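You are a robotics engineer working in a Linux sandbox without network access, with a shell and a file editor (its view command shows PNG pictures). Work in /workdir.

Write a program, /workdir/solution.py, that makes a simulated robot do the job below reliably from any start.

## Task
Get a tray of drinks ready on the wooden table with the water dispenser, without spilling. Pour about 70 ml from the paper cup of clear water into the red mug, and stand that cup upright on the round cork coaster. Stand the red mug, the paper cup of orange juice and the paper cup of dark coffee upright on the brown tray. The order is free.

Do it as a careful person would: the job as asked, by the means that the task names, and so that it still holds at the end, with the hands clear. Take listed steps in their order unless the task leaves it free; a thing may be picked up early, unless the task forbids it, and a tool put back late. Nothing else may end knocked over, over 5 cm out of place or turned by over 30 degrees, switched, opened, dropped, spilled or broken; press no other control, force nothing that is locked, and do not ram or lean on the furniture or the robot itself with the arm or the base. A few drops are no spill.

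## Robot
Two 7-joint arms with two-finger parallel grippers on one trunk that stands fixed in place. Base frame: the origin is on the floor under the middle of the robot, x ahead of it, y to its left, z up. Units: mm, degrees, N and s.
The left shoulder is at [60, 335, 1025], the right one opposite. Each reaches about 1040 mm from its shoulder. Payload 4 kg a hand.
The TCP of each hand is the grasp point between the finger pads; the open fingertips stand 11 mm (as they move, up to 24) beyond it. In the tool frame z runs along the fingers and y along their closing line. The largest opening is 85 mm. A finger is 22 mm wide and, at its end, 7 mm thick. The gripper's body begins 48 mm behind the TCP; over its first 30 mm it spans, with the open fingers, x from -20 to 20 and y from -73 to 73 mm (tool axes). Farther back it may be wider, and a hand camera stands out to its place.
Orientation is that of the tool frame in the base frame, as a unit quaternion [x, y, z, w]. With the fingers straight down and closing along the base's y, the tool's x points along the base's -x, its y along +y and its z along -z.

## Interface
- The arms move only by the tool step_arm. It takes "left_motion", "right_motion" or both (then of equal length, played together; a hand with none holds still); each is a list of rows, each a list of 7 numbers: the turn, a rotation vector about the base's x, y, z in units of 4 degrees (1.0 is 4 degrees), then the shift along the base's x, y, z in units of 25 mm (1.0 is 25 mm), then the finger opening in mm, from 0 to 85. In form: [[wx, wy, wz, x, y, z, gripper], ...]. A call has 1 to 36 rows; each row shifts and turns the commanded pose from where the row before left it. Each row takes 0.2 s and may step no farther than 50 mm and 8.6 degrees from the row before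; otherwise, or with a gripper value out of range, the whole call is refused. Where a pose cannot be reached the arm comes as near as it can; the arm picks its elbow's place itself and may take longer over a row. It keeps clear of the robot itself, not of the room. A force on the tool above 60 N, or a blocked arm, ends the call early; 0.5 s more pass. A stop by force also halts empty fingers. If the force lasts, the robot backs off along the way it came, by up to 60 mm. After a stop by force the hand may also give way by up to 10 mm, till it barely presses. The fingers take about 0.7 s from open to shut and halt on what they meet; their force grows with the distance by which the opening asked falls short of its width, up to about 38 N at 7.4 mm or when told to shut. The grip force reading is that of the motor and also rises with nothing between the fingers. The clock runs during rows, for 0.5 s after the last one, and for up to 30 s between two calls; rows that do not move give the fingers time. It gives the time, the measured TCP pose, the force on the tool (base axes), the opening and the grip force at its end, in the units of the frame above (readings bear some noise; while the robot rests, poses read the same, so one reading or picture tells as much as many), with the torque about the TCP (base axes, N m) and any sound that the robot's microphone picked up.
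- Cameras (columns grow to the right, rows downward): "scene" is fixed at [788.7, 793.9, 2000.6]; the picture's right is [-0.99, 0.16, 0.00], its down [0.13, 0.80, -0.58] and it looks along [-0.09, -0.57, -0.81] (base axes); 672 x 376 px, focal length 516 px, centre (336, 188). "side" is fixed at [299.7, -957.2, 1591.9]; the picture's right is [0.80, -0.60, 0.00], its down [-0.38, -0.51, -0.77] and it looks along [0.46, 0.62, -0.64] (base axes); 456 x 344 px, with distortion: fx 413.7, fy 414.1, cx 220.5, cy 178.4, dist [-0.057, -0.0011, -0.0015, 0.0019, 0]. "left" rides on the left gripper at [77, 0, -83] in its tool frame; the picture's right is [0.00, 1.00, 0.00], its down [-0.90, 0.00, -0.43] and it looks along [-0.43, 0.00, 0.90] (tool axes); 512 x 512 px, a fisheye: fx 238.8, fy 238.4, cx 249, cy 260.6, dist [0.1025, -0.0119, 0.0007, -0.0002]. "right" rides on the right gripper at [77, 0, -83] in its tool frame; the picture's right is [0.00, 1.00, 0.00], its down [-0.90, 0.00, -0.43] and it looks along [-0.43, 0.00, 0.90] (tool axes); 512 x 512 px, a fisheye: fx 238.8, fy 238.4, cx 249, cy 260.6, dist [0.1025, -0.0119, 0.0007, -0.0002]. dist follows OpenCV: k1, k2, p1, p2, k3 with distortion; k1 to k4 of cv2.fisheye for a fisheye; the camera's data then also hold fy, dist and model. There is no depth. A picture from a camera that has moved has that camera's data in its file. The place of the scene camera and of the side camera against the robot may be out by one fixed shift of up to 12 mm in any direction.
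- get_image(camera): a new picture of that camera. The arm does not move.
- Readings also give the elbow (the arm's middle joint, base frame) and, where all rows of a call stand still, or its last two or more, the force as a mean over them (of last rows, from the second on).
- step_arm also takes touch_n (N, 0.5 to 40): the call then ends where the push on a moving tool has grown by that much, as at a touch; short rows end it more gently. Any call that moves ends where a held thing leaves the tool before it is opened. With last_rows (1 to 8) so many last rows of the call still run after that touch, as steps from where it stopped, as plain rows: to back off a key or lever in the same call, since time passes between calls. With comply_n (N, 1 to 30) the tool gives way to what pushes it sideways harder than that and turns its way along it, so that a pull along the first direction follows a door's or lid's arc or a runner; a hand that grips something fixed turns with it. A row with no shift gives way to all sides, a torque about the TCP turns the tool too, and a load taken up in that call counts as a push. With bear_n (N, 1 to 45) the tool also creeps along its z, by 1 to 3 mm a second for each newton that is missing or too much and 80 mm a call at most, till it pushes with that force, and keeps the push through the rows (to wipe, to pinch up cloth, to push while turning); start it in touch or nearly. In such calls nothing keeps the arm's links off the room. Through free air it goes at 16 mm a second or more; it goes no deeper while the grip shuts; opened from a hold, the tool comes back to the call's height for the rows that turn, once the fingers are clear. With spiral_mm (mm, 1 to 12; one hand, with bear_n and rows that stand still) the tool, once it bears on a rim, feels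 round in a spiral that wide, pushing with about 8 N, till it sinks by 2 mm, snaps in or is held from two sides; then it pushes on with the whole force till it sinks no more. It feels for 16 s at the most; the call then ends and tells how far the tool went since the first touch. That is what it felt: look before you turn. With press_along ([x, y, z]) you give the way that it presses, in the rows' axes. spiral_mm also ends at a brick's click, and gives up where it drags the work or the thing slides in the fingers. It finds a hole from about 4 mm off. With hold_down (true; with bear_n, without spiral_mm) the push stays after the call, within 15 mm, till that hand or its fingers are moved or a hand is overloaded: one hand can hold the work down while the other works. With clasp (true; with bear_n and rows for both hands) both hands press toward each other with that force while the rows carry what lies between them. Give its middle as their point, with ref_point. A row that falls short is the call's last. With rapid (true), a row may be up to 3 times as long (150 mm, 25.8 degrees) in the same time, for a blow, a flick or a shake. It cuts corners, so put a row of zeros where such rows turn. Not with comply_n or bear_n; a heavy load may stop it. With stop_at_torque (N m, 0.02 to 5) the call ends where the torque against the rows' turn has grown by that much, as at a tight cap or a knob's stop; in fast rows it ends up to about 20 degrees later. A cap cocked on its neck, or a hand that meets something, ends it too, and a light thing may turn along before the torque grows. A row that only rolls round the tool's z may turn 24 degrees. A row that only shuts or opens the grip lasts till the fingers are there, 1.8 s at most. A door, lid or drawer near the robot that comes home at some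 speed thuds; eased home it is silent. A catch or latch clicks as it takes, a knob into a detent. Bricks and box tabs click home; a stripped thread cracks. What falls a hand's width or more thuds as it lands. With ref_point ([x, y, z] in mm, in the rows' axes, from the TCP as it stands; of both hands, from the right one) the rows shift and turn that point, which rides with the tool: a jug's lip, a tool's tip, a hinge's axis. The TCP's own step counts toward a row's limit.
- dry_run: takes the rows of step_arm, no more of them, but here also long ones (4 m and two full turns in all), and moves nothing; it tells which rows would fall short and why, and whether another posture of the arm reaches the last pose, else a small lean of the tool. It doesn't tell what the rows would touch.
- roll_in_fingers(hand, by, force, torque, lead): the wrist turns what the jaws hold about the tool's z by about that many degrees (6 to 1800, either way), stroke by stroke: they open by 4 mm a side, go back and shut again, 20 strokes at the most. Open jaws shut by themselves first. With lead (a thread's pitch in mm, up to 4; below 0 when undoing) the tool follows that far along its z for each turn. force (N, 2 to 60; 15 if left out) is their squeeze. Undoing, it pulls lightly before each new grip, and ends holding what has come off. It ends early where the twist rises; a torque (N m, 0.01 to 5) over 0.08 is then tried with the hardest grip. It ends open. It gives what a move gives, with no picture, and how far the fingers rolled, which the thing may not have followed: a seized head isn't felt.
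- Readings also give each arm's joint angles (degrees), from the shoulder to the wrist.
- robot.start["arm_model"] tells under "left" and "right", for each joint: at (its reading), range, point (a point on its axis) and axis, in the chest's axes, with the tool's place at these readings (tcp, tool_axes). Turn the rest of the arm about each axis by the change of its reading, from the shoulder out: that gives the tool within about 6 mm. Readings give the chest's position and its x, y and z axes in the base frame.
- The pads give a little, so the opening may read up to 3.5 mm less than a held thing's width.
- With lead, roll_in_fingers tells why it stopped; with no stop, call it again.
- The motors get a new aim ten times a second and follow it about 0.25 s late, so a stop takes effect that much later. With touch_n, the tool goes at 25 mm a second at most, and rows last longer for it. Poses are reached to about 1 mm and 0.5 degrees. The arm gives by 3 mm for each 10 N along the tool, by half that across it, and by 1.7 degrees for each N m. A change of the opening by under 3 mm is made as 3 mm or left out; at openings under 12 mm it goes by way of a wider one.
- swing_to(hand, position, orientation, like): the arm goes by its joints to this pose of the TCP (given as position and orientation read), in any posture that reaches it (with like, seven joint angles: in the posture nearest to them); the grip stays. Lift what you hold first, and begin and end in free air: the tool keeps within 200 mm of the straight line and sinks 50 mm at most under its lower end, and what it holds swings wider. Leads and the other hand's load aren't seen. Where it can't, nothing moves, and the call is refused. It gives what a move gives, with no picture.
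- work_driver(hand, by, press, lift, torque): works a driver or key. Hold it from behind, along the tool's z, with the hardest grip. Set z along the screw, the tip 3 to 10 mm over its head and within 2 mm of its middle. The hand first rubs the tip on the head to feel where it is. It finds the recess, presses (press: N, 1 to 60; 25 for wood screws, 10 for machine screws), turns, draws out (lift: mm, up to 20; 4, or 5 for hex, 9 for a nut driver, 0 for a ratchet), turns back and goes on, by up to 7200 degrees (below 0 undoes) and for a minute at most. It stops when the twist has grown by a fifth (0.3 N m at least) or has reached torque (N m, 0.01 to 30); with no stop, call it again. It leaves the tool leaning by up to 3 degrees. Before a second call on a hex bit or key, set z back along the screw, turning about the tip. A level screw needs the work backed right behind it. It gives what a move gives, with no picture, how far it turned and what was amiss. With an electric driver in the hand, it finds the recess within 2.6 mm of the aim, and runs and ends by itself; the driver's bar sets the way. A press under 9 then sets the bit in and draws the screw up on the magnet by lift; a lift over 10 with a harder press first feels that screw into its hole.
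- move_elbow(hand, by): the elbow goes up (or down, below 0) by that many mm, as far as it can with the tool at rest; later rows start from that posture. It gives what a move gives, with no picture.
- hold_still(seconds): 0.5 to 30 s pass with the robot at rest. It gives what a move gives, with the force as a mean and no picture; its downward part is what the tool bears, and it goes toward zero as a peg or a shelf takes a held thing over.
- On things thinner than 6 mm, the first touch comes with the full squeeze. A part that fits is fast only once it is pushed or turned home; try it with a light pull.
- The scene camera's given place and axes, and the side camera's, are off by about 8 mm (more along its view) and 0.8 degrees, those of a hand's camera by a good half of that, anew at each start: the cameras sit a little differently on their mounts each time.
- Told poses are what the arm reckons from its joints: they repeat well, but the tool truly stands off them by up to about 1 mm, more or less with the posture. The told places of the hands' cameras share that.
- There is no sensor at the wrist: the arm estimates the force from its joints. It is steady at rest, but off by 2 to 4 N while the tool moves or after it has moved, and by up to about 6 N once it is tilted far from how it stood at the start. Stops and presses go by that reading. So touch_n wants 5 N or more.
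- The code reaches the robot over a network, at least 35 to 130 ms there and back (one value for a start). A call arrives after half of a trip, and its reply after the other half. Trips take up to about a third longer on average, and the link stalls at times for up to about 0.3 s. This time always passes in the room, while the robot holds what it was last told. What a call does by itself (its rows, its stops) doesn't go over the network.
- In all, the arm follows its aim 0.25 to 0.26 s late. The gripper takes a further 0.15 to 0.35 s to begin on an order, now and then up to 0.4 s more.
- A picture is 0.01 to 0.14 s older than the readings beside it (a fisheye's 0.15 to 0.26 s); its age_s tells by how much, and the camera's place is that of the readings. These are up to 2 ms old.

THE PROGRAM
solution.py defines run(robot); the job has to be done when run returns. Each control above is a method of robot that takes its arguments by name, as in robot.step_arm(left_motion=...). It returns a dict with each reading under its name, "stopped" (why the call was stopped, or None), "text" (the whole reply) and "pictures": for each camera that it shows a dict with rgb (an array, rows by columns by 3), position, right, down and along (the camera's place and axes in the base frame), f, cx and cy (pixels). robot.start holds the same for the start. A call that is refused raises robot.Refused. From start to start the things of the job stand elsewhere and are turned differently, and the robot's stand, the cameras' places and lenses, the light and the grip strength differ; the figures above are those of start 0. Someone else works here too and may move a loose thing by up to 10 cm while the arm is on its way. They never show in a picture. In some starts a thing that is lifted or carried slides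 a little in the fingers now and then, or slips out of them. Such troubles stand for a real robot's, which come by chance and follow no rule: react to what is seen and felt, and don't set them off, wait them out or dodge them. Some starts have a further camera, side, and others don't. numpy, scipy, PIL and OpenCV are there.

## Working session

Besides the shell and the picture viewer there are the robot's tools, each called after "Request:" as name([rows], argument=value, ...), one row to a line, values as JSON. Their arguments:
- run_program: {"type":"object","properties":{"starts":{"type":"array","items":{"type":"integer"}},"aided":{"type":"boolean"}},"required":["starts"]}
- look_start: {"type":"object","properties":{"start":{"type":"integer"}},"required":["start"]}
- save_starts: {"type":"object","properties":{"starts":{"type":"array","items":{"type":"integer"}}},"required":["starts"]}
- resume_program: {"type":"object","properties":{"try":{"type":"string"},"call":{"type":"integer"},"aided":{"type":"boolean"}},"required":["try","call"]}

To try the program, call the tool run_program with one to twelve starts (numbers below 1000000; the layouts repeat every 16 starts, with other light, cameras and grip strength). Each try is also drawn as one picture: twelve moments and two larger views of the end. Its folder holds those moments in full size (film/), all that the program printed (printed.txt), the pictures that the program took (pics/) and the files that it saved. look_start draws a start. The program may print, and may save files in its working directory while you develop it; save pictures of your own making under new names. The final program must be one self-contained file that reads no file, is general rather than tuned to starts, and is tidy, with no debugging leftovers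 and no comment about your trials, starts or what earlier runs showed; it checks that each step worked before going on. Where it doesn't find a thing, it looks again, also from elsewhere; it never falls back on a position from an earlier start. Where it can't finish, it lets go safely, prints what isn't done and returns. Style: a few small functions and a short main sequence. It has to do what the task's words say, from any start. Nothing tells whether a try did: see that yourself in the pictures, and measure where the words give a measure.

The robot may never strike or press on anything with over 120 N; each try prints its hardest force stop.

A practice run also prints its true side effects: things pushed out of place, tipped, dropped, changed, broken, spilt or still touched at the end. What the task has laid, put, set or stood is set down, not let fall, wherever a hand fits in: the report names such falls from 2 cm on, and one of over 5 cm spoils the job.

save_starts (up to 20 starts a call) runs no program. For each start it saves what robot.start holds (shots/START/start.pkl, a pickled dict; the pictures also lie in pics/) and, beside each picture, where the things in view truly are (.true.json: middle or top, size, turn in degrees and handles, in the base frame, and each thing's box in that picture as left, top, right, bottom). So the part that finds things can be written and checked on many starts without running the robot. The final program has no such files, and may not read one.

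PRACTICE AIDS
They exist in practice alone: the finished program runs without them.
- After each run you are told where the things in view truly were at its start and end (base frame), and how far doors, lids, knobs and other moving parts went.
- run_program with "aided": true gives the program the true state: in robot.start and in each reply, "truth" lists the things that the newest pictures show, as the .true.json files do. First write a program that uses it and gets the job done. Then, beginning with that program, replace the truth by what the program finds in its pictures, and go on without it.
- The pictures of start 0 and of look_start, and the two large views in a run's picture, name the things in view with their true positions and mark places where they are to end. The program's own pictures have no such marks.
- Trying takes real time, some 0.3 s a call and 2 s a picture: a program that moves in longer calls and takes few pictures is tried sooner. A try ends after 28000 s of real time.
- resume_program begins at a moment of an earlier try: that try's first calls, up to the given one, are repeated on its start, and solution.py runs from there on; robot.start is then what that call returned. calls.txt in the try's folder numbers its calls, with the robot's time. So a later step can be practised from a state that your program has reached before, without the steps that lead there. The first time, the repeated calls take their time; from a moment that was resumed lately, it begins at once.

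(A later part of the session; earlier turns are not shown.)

```bash
cd /workdir; python3 -c "
import json,pickle,glob
for i in range(16):
    d=pickle.load(open(f'shots/{i}/start.pkl','rb'))
    s=d['pictures']['scene']
    print(i,'scene',s['position'],s['f'],s['rgb'].shape,s.get('model'),'L',d['left_position'],'R',d['right_position'], 'side' in d['pictures'])
    seen=set()
    for f in glob.glob(f'shots/{i}/pics/*.true.json'):
      for t in json.load(open(f))['things']:
        k=(t['name'],tuple(t.get('centre',t.get('top',[]))))
        if k in seen: continue
        seen.add(k)
        print('    ',{a:b for a,b in t.items() if a not in('box','tilt','foot_top_z')})
"
```

```text
0 scene [ 788.7  793.9 2000.6] 516.5 (376, 672, 3) None L [434.8, 148.7, 1097.2] R [418.6, -190.4, 1122.5] True
     {'name': 'paper cup', 'centre': [908.0, 17.0, 790.0], 'size': [70.0, 70.0, 80.0], 'yaw': -60.0}
     {'name': 'mug', 'centre': [780.0, -55.0, 797.0], 'size': [116.0, 78.0, 95.0], 'yaw': 4.0, 'handles': [[833.0, -51.0, 805.0]]}
     {'name': 'coaster', 'top': [729.0, 84.0, 756.0], 'size': [80.0, 80.0], 'yaw': -154.0}
     {'name': 'tray', 'top': [844.0, -590.0, 754.0], 'size': [240.0, 150.0], 'yaw': -29.0}
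     {'name': 'paper cup', 'centre': [691.0, 304.0, 790.0], 'size': [70.0, 70.0, 80.0], 'yaw': -19.0}
     {'name': 'paper cup', 'centre': [932.0, 214.0, 790.0], 'size': [70.0, 70.0, 80.0], 'yaw': 147.0}
1 scene [ 652.6  622.2 1519.8] 451.3 (376, 672, 3) None L [434.8, 148.6, 1116.3] R [435.4, -148.7, 1112.8] True
     {'name': 'paper cup', 'centre': [757.0, 93.0, 790.0], 'size': [70.0, 70.0, 80.0], 'yaw': -167.0}
     {'name': 'mug', 'centre': [602.0, 2.0, 797.0], 'size': [116.0, 78.0, 95.0], 'yaw': -24.0, 'handles': [[651.0, -21.0, 805.0]]}
     {'name': 'coaster', 'top': [594.0, 133.0, 756.0], 'size': [80.0, 80.0], 'yaw': 7.0}
     {'name': 'tray', 'top': [670.0, -320.0, 754.0], 'size': [240.0, 150.0], 'yaw': -90.0}
     {'name': 'paper cup', 'centre': [713.0, 276.0, 790.0], 'size': [70.0, 70.0, 80.0], 'yaw': -5.0}
     {'name': 'paper cup', 'centre': [908.0, 175.0, 790.0], 'size': [70.0, 70.0, 80.0], 'yaw': 52.0}
     {'name': 'coaster', 'centre': [594.0, 133.0, 753.0], 'size': [100.0, 100.0, 6.0], 'yaw': 7.0}
2 scene [ -143.2 -1128.6  1565.8] 407.9 (376, 672, 3) None L [459.1, -18.9, 1146.3] R [374.8, -393.7, 1165.2] True
     {'name': 'paper cup', 'centre': [443.0, -398.0, 790.0], 'size': [70.0, 70.0, 80.0], 'yaw': 45.0}
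     {'name': 'mug', 'centre': [430.0, -581.0, 797.0], 'size': [116.0, 78.0, 95.0], 'yaw': 156.0, 'handles': [[381.0, -559.0, 805.0]]}
     {'name': 'coaster', 'top': [402.0, -258.0, 756.0], 'size': [80.0, 80.0], 'yaw': 155.0}
     {'name': 'tray', 'top': [299.0, -930.0, 754.0], 'size': [240.0, 150.0], 'yaw': -50.0}
     {'name': 'paper cup', 'centre': [655.0, -144.0, 790.0], 'size': [70.0, 70.0, 80.0], 'yaw': 178.0}
     {'name': 'paper cup', 'centre': [559.0, -274.0, 790.0], 'size': [70.0, 70.0, 80.0], 'yaw': 119.0}
     {'name': 'hot tap lever', 'centre': [543.0, -585.0, 913.0], 'handles': [[531.0, -585.0, 889.0]], 'moves': 'turns', 'axis': [0.0, -1.0, 0.0], 'pivot': [561.0, -585.0, 947.0], 'now': -0.0, 'shut_open': [0.0, 13.0]}
     {'name': 'cold tap lever', 'centre': [543.0, -679.0, 913.0], 'handles': [[531.0, -679.0, 889.0]], 'moves': 'turns', 'axis': [0.0, -1.0, 0.0], 'pivot': [561.0, -679.0, 947.0], 'now': -0.0, 'shut_open': [0.0, 13.0]}
     {'name': 'coaster', 'centre': [402.0, -258.0, 753.0], 'size': [100.0, 100.0, 6.0], 'yaw': 155.0}
3 scene [ 211.2  603.4 1770.3] 516.5 (376, 672, 3) None L [318.6, 561.9, 1089.0] R [419.5, -188.4, 1082.3] True
     {'name': 'paper cup', 'centre': [795.0, 164.0, 790.0], 'size': [70.0, 70.0, 80.0], 'yaw': -27.0}
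     {'name': 'mug', 'centre': [663.0, -146.0, 797.0], 'size': [116.0, 78.0, 95.0], 'yaw': 61.0, 'handles': [[688.0, -99.0, 805.0]]}
     {'name': 'coaster', 'top': [668.0, 163.0, 756.0], 'size': [80.0, 80.0], 'yaw': -155.0}
     {'name': 'tray', 'top': [717.0, -424.0, 754.0], 'size': [240.0, 150.0], 'yaw': 78.0}
     {'name': 'paper cup', 'centre': [846.0, 395.0, 790.0], 'size': [70.0, 70.0, 80.0], 'yaw': 29.0}
     {'name': 'paper cup', 'centre': [965.0, 259.0, 790.0], 'size': [70.0, 70.0, 80.0], 'yaw': -6.0}
4 scene [ 999.3  695.4 1405.4] 412.2 (376, 672, 3) None L [475.0, 264.3, 1077.8] R [433.4, -154.5, 1110.4] True
     {'name': 'paper cup', 'centre': [874.0, 125.0, 790.0], 'size': [70.0, 70.0, 80.0], 'yaw': -24.0}
     {'name': 'mug', 'centre': [653.0, 78.0, 797.0], 'size': [116.0, 78.0, 95.0], 'yaw': 161.0, 'handles': [[603.0, 96.0, 805.0]]}
     {'name': 'coaster', 'top': [835.0, 284.0, 756.0], 'size': [80.0, 80.0], 'yaw': -153.0}
     {'name': 'tray', 'top': [720.0, -270.0, 754.0], 'size': [240.0, 150.0], 'yaw': -90.0}
     {'name': 'paper cup', 'centre': [698.0, 324.0, 790.0], 'size': [70.0, 70.0, 80.0], 'yaw': -19.0}
     {'name': 'paper cup', 'centre': [989.0, 209.0, 790.0], 'size': [70.0, 70.0, 80.0], 'yaw': -88.0}
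5 scene [ 667.4  644.4 1433.1] 412.0 (376, 672, 3) None L [438.0, 140.6, 1121.4] R [426.1, -173.0, 1113.6] True
     {'name': 'paper cup', 'centre': [865.0, 33.0, 790.0], 'size': [70.0, 70.0, 80.0], 'yaw': 14.0}
     {'name': 'mug', 'centre': [705.0, -113.0, 797.0], 'size': [116.0, 78.0, 95.0], 'yaw': 175.0, 'handles': [[652.0, -108.0, 805.0]]}
     {'name': 'coaster', 'top': [692.0, 21.0, 756.0], 'size': [80.0, 80.0], 'yaw': -41.0}
     {'name': 'tray', 'top': [720.0, -370.0, 754.0], 'size': [240.0, 150.0], 'yaw': -90.0}
     {'name': 'paper cup', 'centre': [789.0, 231.0, 790.0], 'size': [70.0, 70.0, 80.0], 'yaw': -149.0}
     {'name': 'paper cup', 'centre': [938.0, 194.0, 790.0], 'size': [70.0, 70.0, 80.0], 'yaw': -123.0}
6 scene [1040.  1144.  1794.9] 516.5 (376, 672, 3) None L [322.6, 559.9, 1110.2] R [399.5, -228.4, 1162.1] True
     {'name': 'paper cup', 'centre': [779.0, 168.0, 790.0], 'size': [70.0, 70.0, 80.0], 'yaw': -13.0}
     {'name': 'mug', 'centre': [973.0, 45.0, 797.0], 'size': [116.0, 78.0, 95.0], 'yaw': 75.0, 'handles': [[987.0, 97.0, 805.0]]}
     {'name': 'coaster', 'top': [660.0, -25.0, 756.0], 'size': [80.0, 80.0], 'yaw': 90.0}
     {'name': 'tray', 'top': [669.0, -496.0, 754.0], 'size': [240.0, 150.0], 'yaw': 61.0}
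     {'name': 'paper cup', 'centre': [733.0, 287.0, 790.0], 'size': [70.0, 70.0, 80.0], 'yaw': 98.0}
     {'name': 'paper cup', 'centre': [964.0, 238.0, 790.0], 'size': [70.0, 70.0, 80.0], 'yaw': -149.0}
7 scene [ 257.   500.3 1891.4] 516.5 (376, 672, 3) None L [321.7, 562.6, 1178.2] R [423.2, -179.6, 1078.1] True
     {'name': 'paper cup', 'centre': [801.0, 165.0, 790.0], 'size': [70.0, 70.0, 80.0], 'yaw': -91.0}
     {'name': 'mug', 'centre': [708.0, -35.0, 797.0], 'size': [116.0, 78.0, 95.0], 'yaw': -79.0, 'handles': [[718.0, -87.0, 805.0]]}
     {'name': 'coaster', 'top': [685.0, 205.0, 756.0], 'size': [80.0, 80.0], 'yaw': -100.0}
     {'name': 'tray', 'top': [844.0, -504.0, 754.0], 'size': [240.0, 150.0], 'yaw': 0.0}
     {'name': 'paper cup', 'centre': [681.0, 321.0, 790.0], 'size': [70.0, 70.0, 80.0], 'yaw': 82.0}
     {'name': 'paper cup', 'centre': [969.0, 185.0, 790.0], 'size': [70.0, 70.0, 80.0], 'yaw': 27.0}
8 scene [ 192.2 -853.5 1506.3] 430.3 (376, 672, 3) None L [443.3, 611.3, 1056.1] R [337.2, -167.5, 1172.9] True
     {'name': 'paper cup', 'centre': [795.0, 82.0, 790.0], 'size': [70.0, 70.0, 80.0], 'yaw': 153.0}
     {'name': 'mug', 'centre': [661.0, -110.0, 797.0], 'size': [116.0, 78.0, 95.0], 'yaw': 173.0, 'handles': [[608.0, -104.0, 805.0]]}
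     {'name': 'coaster', 'top': [596.0, 15.0, 756.0], 'size': [80.0, 80.0], 'yaw': -88.0}
     {'name': 'tray', 'top': [611.0, -493.0, 754.0], 'size': [240.0, 150.0], 'yaw': 46.0}
     {'name': 'paper cup', 'centre': [649.0, 294.0, 790.0], 'size': [70.0, 70.0, 80.0], 'yaw': 20.0}
     {'name': 'paper cup', 'centre': [907.0, 143.0, 790.0], 'size': [70.0, 70.0, 80.0], 'yaw': 49.0}
9 scene [ 759.8  429.  1801.9] 376.4 (376, 672, 3) None L [432.5, 158.1, 1107.7] R [395.7, -234.7, 1185.3] True
     {'name': 'paper cup', 'centre': [805.0, 66.0, 790.0], 'size': [70.0, 70.0, 80.0], 'yaw': 95.0}
     {'name': 'mug', 'centre': [601.0, -61.0, 797.0], 'size': [116.0, 78.0, 95.0], 'yaw': 62.0, 'handles': [[626.0, -14.0, 805.0]]}
     {'name': 'coaster', 'top': [648.0, 143.0, 756.0], 'size': [80.0, 80.0], 'yaw': 37.0}
     {'name': 'tray', 'top': [678.0, -522.0, 754.0], 'size': [240.0, 150.0], 'yaw': -57.0}
     {'name': 'paper cup', 'centre': [673.0, 320.0, 790.0], 'size': [70.0, 70.0, 80.0], 'yaw': 64.0}
     {'name': 'paper cup', 'centre': [859.0, 162.0, 790.0], 'size': [70.0, 70.0, 80.0], 'yaw': 3.0}
     {'name': 'coaster', 'centre': [648.0, 143.0, 753.0], 'size': [100.0, 100.0, 6.0], 'yaw': 37.0}
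10 scene [1031.9 -660.6 1879.9] 275.6 (376, 672, 3) None L [454.2, 595.2, 1055.9] R [406.6, -215.0, 1086.2] True
     {'name': 'paper cup', 'centre': [783.0, 83.0, 790.0], 'size': [70.0, 70.0, 80.0], 'yaw': -59.0}
     {'name': 'mug', 'centre': [732.0, -224.0, 797.0], 'size': [116.0, 78.0, 95.0], 'yaw': -86.0, 'handles': [[736.0, -277.0, 805.0]]}
     {'name': 'coaster', 'top': [653.0, -16.0, 756.0], 'size': [80.0, 80.0], 'yaw': 162.0}
     {'name': 'tray', 'top': [817.0, -563.0, 754.0], 'size': [240.0, 150.0], 'yaw': -20.0}
     {'name': 'paper cup', 'centre': [663.0, 290.0, 790.0], 'size': [70.0, 70.0, 80.0], 'yaw': 136.0}
     {'name': 'paper cup', 'centre': [947.0, 182.0, 790.0], 'size': [70.0, 70.0, 80.0], 'yaw': 122.0}
11 scene [ 475.9  554.5 1675.4] 449.0 (376, 672, 3) None L [419.4, 188.3, 1076.0] R [419.9, -187.5, 1099.7] True
     {'name': 'paper cup', 'centre': [791.0, 142.0, 790.0], 'size': [70.0, 70.0, 80.0], 'yaw': -131.0}
     {'name': 'mug', 'centre': [780.0, 2.0, 797.0], 'size': [116.0, 78.0, 95.0], 'yaw': -90.0, 'handles': [[780.0, -52.0, 805.0]]}
     {'name': 'coaster', 'top': [658.0, 47.0, 756.0], 'size': [80.0, 80.0], 'yaw': -143.0}
     {'name': 'tray', 'top': [690.0, -329.0, 754.0], 'size': [240.0, 150.0], 'yaw': -84.0}
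     {'name': 'paper cup', 'centre': [741.0, 384.0, 790.0], 'size': [70.0, 70.0, 80.0], 'yaw': 112.0}
     {'name': 'paper cup', 'centre': [929.0, 201.0, 790.0], 'size': [70.0, 70.0, 80.0], 'yaw': 39.0}
     {'name': 'coaster', 'centre': [658.0, 47.0, 753.0], 'size': [100.0, 100.0, 6.0], 'yaw': -143.0}
12 scene [ 781.4  682.3 1527.3] 431.3 (376, 672, 3) None L [407.9, 211.8, 1161.8] R [436.2, -146.3, 1095.7] True
     {'name': 'paper cup', 'centre': [867.0, 54.0, 790.0], 'size': [70.0, 70.0, 80.0], 'yaw': -94.0}
     {'name': 'mug', 'centre': [994.0, 41.0, 797.0], 'size': [116.0, 78.0, 95.0], 'yaw': -86.0, 'handles': [[998.0, -13.0, 805.0]]}
     {'name': 'coaster', 'top': [718.0, 96.0, 756.0], 'size': [80.0, 80.0], 'yaw': -177.0}
     {'name': 'tray', 'top': [709.0, -463.0, 754.0], 'size': [240.0, 150.0], 'yaw': 36.0}
     {'name': 'paper cup', 'centre': [797.0, 324.0, 790.0], 'size': [70.0, 70.0, 80.0], 'yaw': -102.0}
     {'name': 'paper cup', 'centre': [972.0, 219.0, 790.0], 'size': [70.0, 70.0, 80.0], 'yaw': 145.0}
13 scene [1021.8  535.9 1467.5] 356.1 (376, 672, 3) None L [447.1, 105.0, 1083.1] R [392.8, -240.5, 1147.5] True
     {'name': 'paper cup', 'centre': [879.0, 20.0, 790.0], 'size': [70.0, 70.0, 80.0], 'yaw': 8.0}
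     {'name': 'mug', 'centre': [659.0, -54.0, 797.0], 'size': [116.0, 78.0, 95.0], 'yaw': -39.0, 'handles': [[700.0, -88.0, 805.0]]}
     {'name': 'coaster', 'top': [692.0, 130.0, 756.0], 'size': [80.0, 80.0], 'yaw': 28.0}
     {'name': 'tray', 'top': [679.0, -521.0, 754.0], 'size': [240.0, 150.0], 'yaw': -12.0}
     {'name': 'paper cup', 'centre': [847.0, 157.0, 790.0], 'size': [70.0, 70.0, 80.0], 'yaw': 158.0}
     {'name': 'paper cup', 'centre': [955.0, 201.0, 790.0], 'size': [70.0, 70.0, 80.0], 'yaw': -125.0}
     {'name': 'coaster', 'centre': [692.0, 130.0, 753.0], 'size': [100.0, 100.0, 6.0], 'yaw': 28.0}
14 scene [ 487.5 -951.  1564.2] 352.1 (376, 672, 3) None L [350.3, 136.6, 1162.0] R [421.3, -183.6, 1123.8] True
     {'name': 'paper cup', 'centre': [776.0, 57.0, 790.0], 'size': [70.0, 70.0, 80.0], 'yaw': 43.0}
     {'name': 'mug', 'centre': [597.0, 1.0, 797.0], 'size': [116.0, 78.0, 95.0], 'yaw': -116.0, 'handles': [[574.0, -47.0, 805.0]]}
     {'name': 'coaster', 'top': [623.0, 199.0, 756.0], 'size': [80.0, 80.0], 'yaw': 137.0}
     {'name': 'tray', 'top': [664.0, -535.0, 754.0], 'size': [240.0, 150.0], 'yaw': -141.0}
     {'name': 'paper cup', 'centre': [813.0, 365.0, 790.0], 'size': [70.0, 70.0, 80.0], 'yaw': 64.0}
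     {'name': 'paper cup', 'centre': [944.0, 193.0, 790.0], 'size': [70.0, 70.0, 80.0], 'yaw': 98.0}
15 scene [   22.6 -1467.8  1889.4] 477.9 (376, 672, 3) None L [373.4, -45.2, 1055.8] R [337.2, -483.9, 1081.4] True
     {'name': 'paper cup', 'centre': [524.0, -423.0, 790.0], 'size': [70.0, 70.0, 80.0], 'yaw': -12.0}
     {'name': 'mug', 'centre': [466.0, -592.0, 797.0], 'size': [116.0, 78.0, 95.0], 'yaw': -86.0, 'handles': [[469.0, -645.0, 805.0]]}
     {'name': 'coaster', 'top': [362.0, -288.0, 756.0], 'size': [80.0, 80.0], 'yaw': 125.0}
     {'name': 'tray', 'top': [389.0, -973.0, 754.0], 'size': [240.0, 150.0], 'yaw': -107.0}
     {'name': 'paper cup', 'centre': [712.0, -146.0, 790.0], 'size': [70.0, 70.0, 80.0], 'yaw': 180.0}
     {'name': 'paper cup', 'centre': [700.0, -367.0, 790.0], 'size': [70.0, 70.0, 80.0], 'yaw': 96.0}
     {'name': 'hot tap lever', 'centre': [593.0, -635.0, 913.0], 'handles': [[581.0, -635.0, 889.0]], 'moves': 'turns', 'axis': [0.0, -1.0, 0.0], 'pivot': [611.0, -635.0, 947.0], 'now': -0.0, 'shut_open': [0.0, 13.0]}
     {'name': 'coaster', 'centre': [362.0, -288.0, 753.0], 'size': [100.0, 100.0, 6.0], 'yaw': 125.0}
     {'name': 'cold tap lever', 'centre': [593.0, -729.0, 913.0], 'handles': [[581.0, -729.0, 889.0]], 'moves': 'turns', 'axis': [0.0, -1.0, 0.0], 'pivot': [611.0, -729.0, 947.0], 'now': -0.0, 'shut_open': [0.0, 13.0]}
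     {'name': 'drip grille', 'centre': [597.0, -682.0, 776.0], 'size': [202.0, 62.0, 3.0], 'yaw': -90.0}
```

```bash
cd /workdir; python3 -c "
import cv2,numpy as np
ims=[cv2.resize(cv2.imread(f'shots/{i}/pics/000_side.png'),(400,300)) for i in range(16)]
for k,i in enumerate(ims): cv2.putText(i,str(k),(5,25),0,1,(0,255,255),2)
cv2.imwrite(f'dev/side.png',np.vstack([np.hstack(ims[r*4:r*4+4]) for r in range(4)]))
import pickle
for i in range(16):
    d=pickle.load(open(f'shots/{i}/start.pkl','rb'))
    print(i,{c:(p['rgb'].shape[:2],round(p['f']),p.get('model')) for c,p in d['pictures'].items()}, d['left_orientation'],d['right_orientation'],d['left_joint angles'],d['right_joint angles'])
"
```

```text
0 {'scene': ((376, 672), 516, None), 'right': ((512, 512), 239, 'fisheye'), 'left': ((512, 512), 239, 'fisheye'), 'side': ((344, 456), 414, 'radial')} [0.001, 1.0, 0.0, 0.0] [0.0, 1.0, 0.0, 0.0] [-0.9, 17.9, -37.5, 79.6, 10.8, 86.2, 144.0] [-18.7, 16.1, -54.2, 80.4, 13.0, 90.0, 145.6]
1 {'scene': ((376, 672), 451, None), 'right': ((512, 512), 239, 'fisheye'), 'left': ((512, 512), 239, 'fisheye'), 'side': ((344, 456), 361, 'radial')} [0.001, 1.0, 0.0, 0.0] [0.001, 1.0, 0.0, 0.0] [1.3, 17.1, -34.6, 76.3, 9.7, 89.4, 145.2] [2.0, 17.1, -33.5, 76.9, 9.3, 88.8, 145.4]
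2 {'scene': ((376, 672), 408, None), 'right': ((512, 512), 239, 'fisheye'), 'left': ((512, 512), 239, 'fisheye'), 'side': ((344, 456), 361, 'radial')} [0.001, 1.0, 0.0, 0.0] [-0.001, 1.0, 0.001, 0.001] [39.5, 32.4, -3.7, 43.7, 2.0, 103.9, 137.9] [68.2, 17.0, 106.6, 85.3, -16.6, 99.3, -143.6]
3 {'scene': ((376, 672), 516, None), 'right': ((512, 512), 239, 'fisheye'), 'left': ((512, 512), 239, 'fisheye'), 'side': ((344, 456), 385, 'radial')} [0.0, 1.0, 0.0, 0.0] [0.0, 1.0, 0.0, 0.001] [-31.7, 4.8, 11.6, 93.6, -1.0, 81.8, -136.6] [-22.5, 19.1, -60.7, 86.9, 16.7, 83.7, 141.4]
4 {'scene': ((376, 672), 412, None), 'right': ((512, 512), 239, 'fisheye'), 'left': ((512, 512), 239, 'fisheye'), 'side': ((344, 456), 448, 'radial')} [0.001, 1.0, 0.0, 0.0] [0.001, 1.0, 0.001, 0.0] [-23.9, 21.0, -47.9, 81.9, 15.6, 83.9, 156.3] [0.8, 16.4, -33.7, 78.2, 9.0, 88.0, 146.2]
5 {'scene': ((376, 672), 412, None), 'right': ((512, 512), 239, 'fisheye'), 'left': ((512, 512), 239, 'fisheye'), 'side': ((344, 456), 327, 'radial')} [0.001, 1.0, 0.001, 0.001] [0.0, 1.0, 0.0, 0.0] [0.1, 18.9, -39.2, 74.2, 11.9, 91.0, 142.6] [-3.6, 14.6, -35.8, 80.1, 8.5, 88.0, 148.4]
6 {'scene': ((376, 672), 516, None), 'right': ((512, 512), 239, 'fisheye'), 'left': ((512, 512), 239, 'fisheye'), 'side': ((344, 456), 448, 'radial')} [0.0, 1.0, 0.0, 0.001] [0.001, 1.0, 0.001, 0.001] [-32.6, 4.6, 9.9, 89.9, -0.8, 85.5, -137.6] [132.0, -23.9, 84.5, 81.0, 24.3, 100.3, 136.6]
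7 {'scene': ((376, 672), 516, None), 'right': ((512, 512), 239, 'fisheye'), 'left': ((512, 512), 239, 'fisheye'), 'side': ((344, 456), 312, 'radial')} [0.0, 1.0, 0.0, 0.001] [0.0, 1.0, 0.0, 0.0] [-15.3, 5.0, 30.4, 77.5, -2.6, 98.1, -134.8] [-8.5, 15.3, -40.7, 86.7, 10.0, 81.7, 147.4]
8 {'scene': ((376, 672), 430, None), 'right': ((512, 512), 239, 'fisheye'), 'left': ((512, 512), 239, 'fisheye'), 'side': ((344, 456), 361, 'radial')} [-0.001, 1.0, 0.0, 0.001] [0.002, 1.0, 0.002, 0.001] [-20.0, 23.7, 26.0, 76.3, -10.3, 82.2, -134.6] [19.4, 1.5, -11.0, 81.8, 0.1, 96.6, 149.5]
9 {'scene': ((376, 672), 376, None), 'right': ((512, 512), 239, 'fisheye'), 'left': ((512, 512), 239, 'fisheye'), 'side': ((344, 456), 289, 'radial')} [0.0, 1.0, 0.0, 0.0] [0.001, 1.0, 0.001, 0.0] [5.5, 15.1, -26.0, 79.2, 6.6, 87.2, 148.9] [-28.5, 10.2, -55.1, 74.1, 8.4, 99.9, 155.2]
10 {'scene': ((376, 672), 276, None), 'right': ((512, 512), 239, 'fisheye'), 'left': ((512, 512), 239, 'fisheye'), 'side': ((344, 456), 448, 'radial')} [0.0, 1.0, 0.0, 0.001] [0.001, 1.0, 0.0, 0.001] [-13.8, 24.4, 32.3, 76.5, -12.9, 82.7, -134.6] [-23.6, 12.7, -52.0, 89.9, 10.0, 82.3, 150.9]
11 {'scene': ((376, 672), 449, None), 'right': ((512, 512), 239, 'fisheye'), 'left': ((512, 512), 239, 'fisheye'), 'side': ((344, 456), 304, 'radial')} [0.0, 1.0, 0.0, 0.0] [0.0, 1.0, 0.0, 0.0] [-9.1, 14.0, -39.1, 88.3, 8.8, 80.9, 149.4] [-20.9, 18.0, -58.5, 84.0, 15.3, 86.5, 142.8]
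12 {'scene': ((376, 672), 431, None), 'right': ((512, 512), 239, 'fisheye'), 'left': ((512, 512), 239, 'fisheye'), 'side': ((344, 456), 328, 'radial')} [0.0, 1.0, 0.0, 0.0] [0.0, 1.0, 0.0, 0.001] [-16.2, 11.1, -44.3, 76.1, 7.8, 95.8, 153.3] [1.8, 17.5, -34.0, 79.5, 9.7, 85.8, 144.8]
13 {'scene': ((376, 672), 356, None), 'right': ((512, 512), 239, 'fisheye'), 'left': ((512, 512), 239, 'fisheye'), 'side': ((344, 456), 310, 'radial')} [0.0, 1.0, 0.0, -0.001] [0.001, 1.0, 0.001, 0.0] [16.6, 20.1, -19.9, 76.3, 6.7, 84.8, 144.0] [-45.5, 21.6, -87.9, 82.0, 21.7, 96.5, 140.3]
14 {'scene': ((376, 672), 352, None), 'right': ((512, 512), 239, 'fisheye'), 'left': ((512, 512), 239, 'fisheye'), 'side': ((344, 456), 348, 'radial')} [0.0, 1.0, 0.0, 0.0] [0.001, 1.0, -0.001, 0.002] [31.3, 4.9, -2.4, 80.0, 0.2, 95.0, 146.3] [-15.5, 16.0, -51.4, 79.6, 12.7, 90.1, 145.2]
15 {'scene': ((376, 672), 478, None), 'right': ((512, 512), 239, 'fisheye'), 'left': ((512, 512), 239, 'fisheye'), 'side': ((344, 456), 352, 'radial')} [0.0, 1.0, 0.0, 0.0] [0.001, 1.0, 0.001, 0.0] [51.4, 24.9, 2.3, 72.7, -1.0, 82.5, 130.9] [-19.4, 0.8, 10.1, 99.2, -0.2, 80.0, -150.5]
```

View /workdir/dev/side.png

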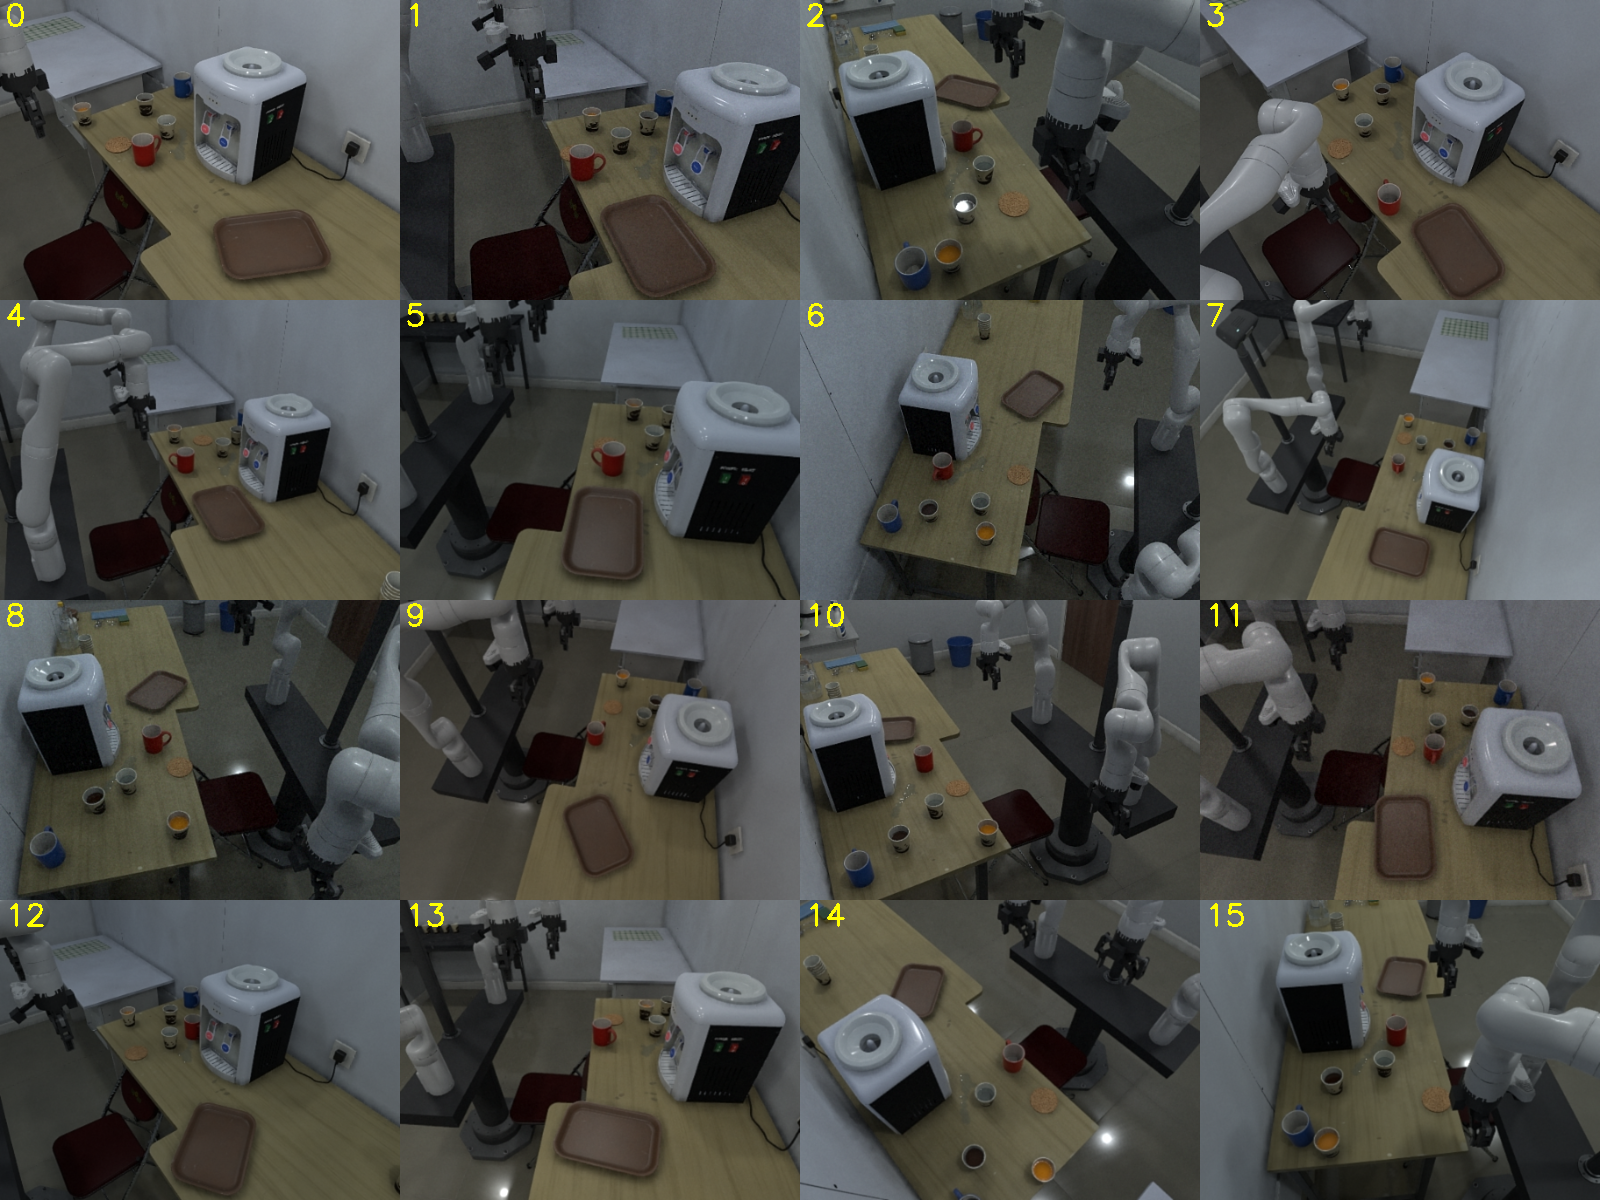

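```bash
cd /workdir; cat > dev/base.py <<'EOF'
import numpy as np, cv2, pickle, time
from scipy.spatial.transform import Rotation as Rot, Slerp
np.set_printoptions(precision=1, suppress=True, linewidth=200)
def frame(az, pitch):
    a, p = np.radians([az, pitch])
    z = np.array([np.cos(p)*np.cos(a), np.cos(p)*np.sin(a), -np.sin(p)])
    x = np.array([np.sin(p)*np.cos(a), np.sin(p)*np.sin(a), np.cos(p)])
    return np.column_stack([x, np.cross(z, x), z])
class B:
    def __init__(s, robot):
        s.r = robot; s.last = robot.start; s.gap = {'left':85,'right':85}; s.log=[]
    def pose(s, h):
        return np.array(s.last[h+'_position']), Rot.from_quat(s.last[h+'_orientation']).as_matrix()
    def show(s, h, tag=''):
        l=s.last
        print(tag, l['t'], h, l[h+'_position'], 'F', l[h+'_wrist_force'], 'M', l[h+'_moment'], 'gap', l[h+'_finger_gap'], l[h+'_gripper_force'], 'q', l[h+'_joint angles'], 'el', l[h+'_elbow'], l['stopped'], list(l.get('pictures',{})))
    def move(s, h, p, R=None, step=30., turn=6., tag='', **kw):
        p0, R0 = s.pose(h)
        if R is None: R = R0
        d = np.array(p) - p0; w = Rot.from_matrix(R @ R0.T).as_rotvec(degrees=True)
        n = int(np.ceil(max(np.linalg.norm(d)/step, np.linalg.norm(w)/turn, 1)*1.5))
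        t = np.linspace(0,1,n+1); f = np.diff(3*t**2-2*t**3)
        rows = [[*(w*k/4), *(d*k/25), s.gap[h]] for k in f]
        for i in range(0,n,36):
            s.last = s.r.step_arm(**{h+'_motion': rows[i:i+36]}, **kw)
        s.show(h, tag)
        p1,R1=s.pose(h); print('   err', p1-p, np.degrees(Rot.from_matrix(R1@R.T).magnitude()).round(2))
    def grip(s, h, g):
        s.gap[h]=g
        s.last = s.r.step_arm(**{h+'_motion': [[0,0,0,0,0,0,g]]}); s.show(h,'grip %g'%g)
    def swing(s, h, p, R, like):
        s.last = s.r.swing_to(hand=h, position=list(map(float,p)), orientation=list(Rot.from_matrix(R).as_quat()), like=like); s.show(h,'swing')
    def pic(s, cam, tag=''):
        r = s.r.get_image(camera=cam)
        s.log.append((tag, cam, r, s.last))
        return r['pictures'][cam]
    def save(s):
        pickle.dump(s.log, open('log.pkl','wb'))
EOF
cat dev/base.py > solution.py; cat >> solution.py <<'EOF'
def run(robot):
    b=B(robot)
    print([k for k in robot.start]); print(robot.start.get('truth'))
    b.swing('left',[450,250,1100],frame(0,50),[0,10,0,100,0,30,0]); print(b.last['text'])
    b.swing('right',[450,-400,1100],frame(0,50),[0,10,0,100,0,30,0])
    b.pic('left'); print(b.log[-1][2]['text'], [k for k in b.log[-1][2]]); b.pic('right')
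    b.move('left',[600,150,1050],frame(0,55)); print(b.last['text'])
    b.pic('left')
    b.move('right',[620,-560,1050],frame(0,55))
    b.pic('right')
    b.move('right',[500,-100,1080],frame(75,20))
    b.pic('right'); b.pic('scene'); b.pic('side')
    print(robot.dry_run(left_motion=[[0,0,0,16,0,-8,85]])['text'])
    d=robot.dry_run(left_motion=[[0,0,0,1,0,-1,85]]); print(d)
    b.save()
EOF
```

```text
(no output)
```

Request:
run_program(starts=[0], aided=true)

```text
start 0: the program ran to its end; ended at 28 s after 14 calls; force stops 0; side effects: none; picture: runs/002_start0/film.png
truly, at the start (base frame, mm): paper cup middle [908.0, 17.0, 790.0], turned -60.0 degrees; mug middle [780.0, -55.0, 797.0], turned 4.0 degrees; coaster top [729.0, 84.0, 756.0], turned -154.0 degrees; tray top [844.0, -590.0, 754.0], turned -29.0 degrees; paper cup middle [691.0, 304.0, 790.0], turned -19.0 degrees; paper cup middle [932.0, 214.0, 790.0], turned 147.0 degrees
truly, at the end (base frame, mm): paper cup middle [908.0, 17.0, 790.0], turned -60.0 degrees; mug middle [780.0, -55.0, 797.0], turned 4.0 degrees; coaster top [729.0, 84.0, 756.0], turned -154.0 degrees; tray top [844.0, -590.0, 754.0], turned -29.0 degrees; paper cup middle [691.0, 304.0, 790.0], turned -19.0 degrees; paper cup middle [932.0, 214.0, 790.0], turned 147.0 degrees; coaster middle [729.0, 84.0, 753.0], turned -154.0 degrees
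truly, parts that move: cold tap lever turns from 0 (shut) to 13 (open) degrees: -0 at the start, -0 to -0 on the way, -0 at the end
9, -52.8] el [186.9, 317.0, 1426.0] None []
   err [ 0.   0.  -0.6] 0.26
t: 19.0
left_position: [600.0, 150.0, 1049.4]
left_orientation: [0.954, 0.001, 0.301, -0.002]
left_wrist_force: [-0.5, 0.4, 1.2]
left_moment: [-0.15, 0.09, 0.04]
left_finger_gap: 85.2
left_gripper_force: 0.1
left_joint angles: [8.4, 18.0, -23.8, 96.8, 37.8, 40.9, -52.8]
left_elbow: [186.9, 317.0, 1426.0]
right_position: [450.0, -399.9, 1100.4]
right_orientation: [0.94, 0.0, 0.342, 0.001]
right_wrist_force: [2.3, 1.6, 0.7]
right_moment: [-0.06, 0.36, -0.1]
right_finger_gap: 85.2
right_gripper_force: 0.1
right_joint angles: [-1.6, -14.1, 14.1, 121.5, -12.7, 34.1, 24.6]
right_elbow: [-41.0, -333.0, 1433.0]
left joints allow a turn about the tool's z of: [250.0, -210.0]
chest position: [0.2, -0.0, 1024.7]
chest axes: [[1.0, 0.0, 0.0], [0.0, 1.0, 0.0], [0.0, 0.0, 1.0]]
 22.1 right [620.1, -560.2, 1049.2] F [1.4, 0.4, -1.0] M [-0.1, 0.19, -0.07] gap 85.2 0.0 q [-10.8, 22.6, 29.4, 90.5, -43.1, 47.3, 59.0] el [221.0, -366.9, 1412.1] None []
   err [ 0.1 -0.2 -0.8] 0.32
 27.6 right [499.7, -100.2, 1080.5] F [1.1, 2.4, 1.3] M [0.13, 0.15, 0.06] gap 85.2 0.1 q [-9.5, 21.7, -1.7, 115.8, -80.9, 70.5, 134.8] el [211.7, -361.1, 1416.0] None []
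   err [-0.3 -0.2  0.5] 0.42
left hand would fall short: row 1 (row 1: joint 4 at its end (1 is at the shoulder); short by 63.0 mm and 0.0 degrees; no clear posture reaches the last pose from here; it does with the tool turned by [0.0, -30.0, 0.0] degrees about the base axes)
{'stopped': None, 'text': 'every row is in reach', 'every row is in reach': '', 'truth': [{'name': 'paper cup', 'centre': [908.0, 17.0, 790.0], 'size': [70.0, 70.0, 80.0], 'yaw': -60.0, 'tilt': 0, 'foot_top_z': [750.0, 830.0]}, {'name': 'mug', 'centre': [780.0, -55.0, 797.0], 'size': [116.0, 78.0, 95.0], 'yaw': 4.0, 'tilt': 0, 'foot_top_z': [750.0, 845.0], 'handles': [[833.0, -51.0, 805.0]]}, {'name': 'coaster', 'top': [729.0, 84.0, 756.0], 'size': [80.0, 80.0], 'yaw': -154.0}, {'name': 'tray', 'top': [844.0, -590.0, 754.0], 'size': [240.0, 150.0], 'yaw': -29.0}, {'name': 'paper cup', 'centre': [691.0, 304.0, 790.0], 'size': [70.0, 70.0, 80.0], 'yaw': -19.0, 'tilt': 0, 'foot_top_z': [750.0, 830.0]}, {'name': 'paper cup', 'centre': [932.0, 214.0, 790.0], 'size': [70.0, 70.0, 80.0], 'yaw': 147.0, 'tilt': 0, 'foot_top_z': [750.0, 830.0]}, {'name': 'coaster', 'centre': [729.0, 84.0, 753.0], 'size': [100.0, 100.0, 6.0], 'yaw': -154.0, 'tilt': 0, 'foot_top_z': [750.0, 756.0]}], 'pictures': {}}
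```

```bash
cd /workdir; ls -R runs/002_start0 | head -60; cat runs/002_start0/calls.txt; head -c 5000 runs/002_start0/printed.txt | cut -c1-400
```

```text
runs/002_start0:
calls.txt
film
film.png
log.pkl
pics
printed.txt
solution.py

runs/002_start0/film:
00_0s.png
01_9s.png
02_9s.png
03_16s.png
04_16s.png
05_22s.png
06_22s.png
07_28s.png
08_28s.png
09_28s.png
10_28s.png
11_28s.png

runs/002_start0/pics:
000_left.json
000_left.png
000_right.json
000_right.png
000_scene.json
000_scene.png
000_side.json
000_side.png
005_left.json
005_left.png
006_right.json
006_right.png
008_left.json
008_left.png
011_right.json
011_right.png
014_right.json
014_right.png
015_scene.json
015_scene.png
016_side.json
016_side.png
1 9.4 s swing_to
2 16.2 s swing_to
3 16.3 s get_image
4 16.4 s get_image
5 19.0 s step_arm
6 19.1 s get_image
7 22.1 s step_arm
8 22.2 s get_image
9 27.6 s step_arm
10 27.7 s get_image
11 27.8 s get_image
12 27.8 s get_image
13 27.9 s dry_run
14 28.0 s dry_run
['stopped', 'text', 't', 'left_position', 'left_orientation', 'left_wrist_force', 'left_moment', 'left_finger_gap', 'left_gripper_force', 'left_joint angles', 'left_elbow', 'right_position', 'right_orientation', 'right_wrist_force', 'right_moment', 'right_finger_gap', 'right_gripper_force', 'right_joint angles', 'right_elbow', 'chest position', 'chest axes', 'truth', 'pictures', 'arm_model']
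[{'name': 'paper cup', 'centre': [908.0, 17.0, 790.0], 'size': [70.0, 70.0, 80.0], 'yaw': -60.0, 'tilt': 0, 'foot_top_z': [750.0, 830.0]}, {'name': 'mug', 'centre': [780.0, -55.0, 797.0], 'size': [116.0, 78.0, 95.0], 'yaw': 4.0, 'tilt': 0, 'foot_top_z': [750.0, 845.0], 'handles': [[833.0, -51.0, 805.0]]}, {'name': 'coaster', 'top': [729.0, 84.0, 756.0], 'size': [80.0, 80.0], 'yaw': -154.0}, {'name
swing 9.4 left [450.1, 249.7, 1100.1] F [-1.5, 0.2, 0.0] M [-0.08, -0.15, -0.04] gap 85.2 0.0 q [1.1, -12.8, -16.3, 120.3, 14.5, 34.5, -27.5] el [-34.8, 337.0, 1435.0] None []
t: 9.4
left_position: [450.1, 249.7, 1100.1]
left_orientation: [0.94, 0.0, 0.342, -0.001]
left_wrist_force: [-1.5, 0.2, 0.0]
left_moment: [-0.08, -0.15, -0.04]
left_finger_gap: 85.2
left_gripper_force: 0.0
left_joint angles: [1.1, -12.8, -16.3, 120.3, 14.5, 34.5, -27.5]
left_elbow: [-34.8, 337.0, 1435.0]
right_position: [418.6, -190.4, 1122.5]
right_orientation: [0.0, 1.0, 0.0, 0.0]
right_wrist_force: [0.3, 0.9, 0.2]
right_moment: [-0.28, 0.08, -0.02]
right_finger_gap: 85.2
right_gripper_force: 0.1
right_joint angles: [-18.7, 16.1, -54.2, 80.4, 13.0, 90.0, 145.6]
right_elbow: [162.9, -373.1, 1431.0]
chest position: [0.2, -0.0, 1024.7]
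chest axes: [[1.0, 0.0, 0.0], [0.0, 1.0, 0.0], [0.0, 0.0, 1.0]]
swing 16.2 right [450.0, -399.6, 1100.3] F [1.9, 1.4, 0.9] M [-0.01, 0.3, -0.14] gap 85.2 0.1 q [-1.6, -14.1, 14.0, 121.6, -12.6, 34.0, 24.4] el [-41.0, -333.0, 1433.0] None []
taken ['stopped', 'text', 'taken', 'truth', 'pictures']
 19.0 left [600.0, 150.0, 1049.4] F [-0.5, 0.4, 1.2] M [-0.15, 0.09, 0.04] gap 85.2 0.1 q [8.4, 18.0, -23.8, 96.8, 37.8, 40.9, -52.8] el [186.9, 317.0, 1426.0] None []
   err [ 0.   0.  -0.6] 0.26
t: 19.0
left_position: [600.0, 150.0, 1049.4]
left_orientation: [0.954, 0.001, 0.301, -0.002]
left_wrist_force: [-0.5, 0.4, 1.2]
left_moment: [-0.15, 0.09, 0.04]
left_finger_gap: 85.2
left_gripper_force: 0.1
left_joint angles: [8.4, 18.0, -23.8, 96.8, 37.8, 40.9, -52.8]
left_elbow: [186.9, 317.0, 1426.0]
right_position: [450.0, -399.9, 1100.4]
right_orientation: [0.94, 0.0, 0.342, 0.001]
right_wrist_force: [2.3, 1.6, 0.7]
right_moment: [-0.06, 0.36, -0.1]
right_finger_gap: 85.2
right_gripper_force: 0.1
right_joint angles: [-1.6, -14.1, 14.1, 121.5, -12.7, 34.1, 24.6]
right_elbow: [-41.0, -333.0, 1433.0]
left joints allow a turn about the tool's z of: [250.0, -210.0]
chest position: [0.2, -0.0, 1024.7]
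chest axes: [[1.0, 0.0, 0.0], [0.0, 1.0, 0.0], [0.0, 0.0, 1.0]]
 22.1 right [620.1, -560.2, 1049.2] F [1.4, 0.4, -1.0] M [-0.1, 0.19, -0.07] gap 85.2 0.0 q [-10.8, 22.6, 29.4, 90.5, -43.1, 47.3, 59.0] el [221.0, -366.9, 1412.1] None []
   err [ 0.1 -0.2 -0.8] 0.32
 27.6 right [499.7, -100.2, 1080.5] F [1.1, 2.4, 1.3] M [0.13, 0.15, 0.06] gap 85.2 0.1 q [-9.5, 21.7, -1.7, 115.8, -80.9, 70.5, 134.8] el [211.7, -361.1, 1416.0] None []
   err [-0.3 -0.2  0.5] 0.42
left hand would fall short: row 1 (row 1: joint 4 at its end (1 is at the shoulder); short by 63.0 mm and 0.0 degrees; no clear posture reaches the last pose from here; it does with the tool turned by [0.0, -30.0, 0.0] degrees about the base axes)
{'stopped': None, 'text': 'every row is in reach', 'every row is in reach': '', 'truth': [{'name': 'paper cup', 'centre': [908.0, 17.0, 790.0], 'size': [70.0, 70.0, 80.0], 'yaw': -60.0, 'tilt': 0, 'foot_top_z': [750.0, 830.0]}, {'name': 'mug', 'centre': [780.0, -55.0, 797.0], 'size': [116.0, 78.0, 95.0], 'yaw': 4.0, 'tilt': 0, 'foot_top_z': [750.0, 845.0], 'handles': [[833.0, -51.0, 805.0]]}, {'na
```

```bash
cd /workdir; cat > dev/mont.py <<'EOF'
import sys,cv2,numpy as np
# usage: mont.py out cols size gain files...
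out,cols,size,gain=sys.argv[1],int(sys.argv[2]),int(sys.argv[3]),float(sys.argv[4])
ims=[]
for f in sys.argv[5:]:
    im=cv2.imread(f); s=size/max(im.shape[:2]); im=cv2.resize(im,None,fx=s,fy=s,interpolation=cv2.INTER_CUBIC if s>1 else cv2.INTER_AREA)
    im=np.clip(im*gain,0,255).astype(np.uint8)
    cv2.putText(im,f.split('/')[-1][:-4],(3,14),0,.5,(0,255,255),1); ims.append(im)
H=max(i.shape[0] for i in ims)
ims=[cv2.copyMakeBorder(i,0,H-i.shape[0],0,size-i.shape[1],0) for i in ims]
while len(ims)%cols: ims.append(ims[0]*0)
cv2.imwrite(out,np.vstack([np.hstack(ims[r:r+cols]) for r in range(0,len(ims),cols)]))
EOF
P=runs/002_start0/pics; python3 dev/mont.py dev/v.png 3 560 1.4 $P/005_left.png $P/006_right.png $P/008_left.png $P/011_right.png $P/014_right.png $P/015_scene.png
```

```text
(no output)
```

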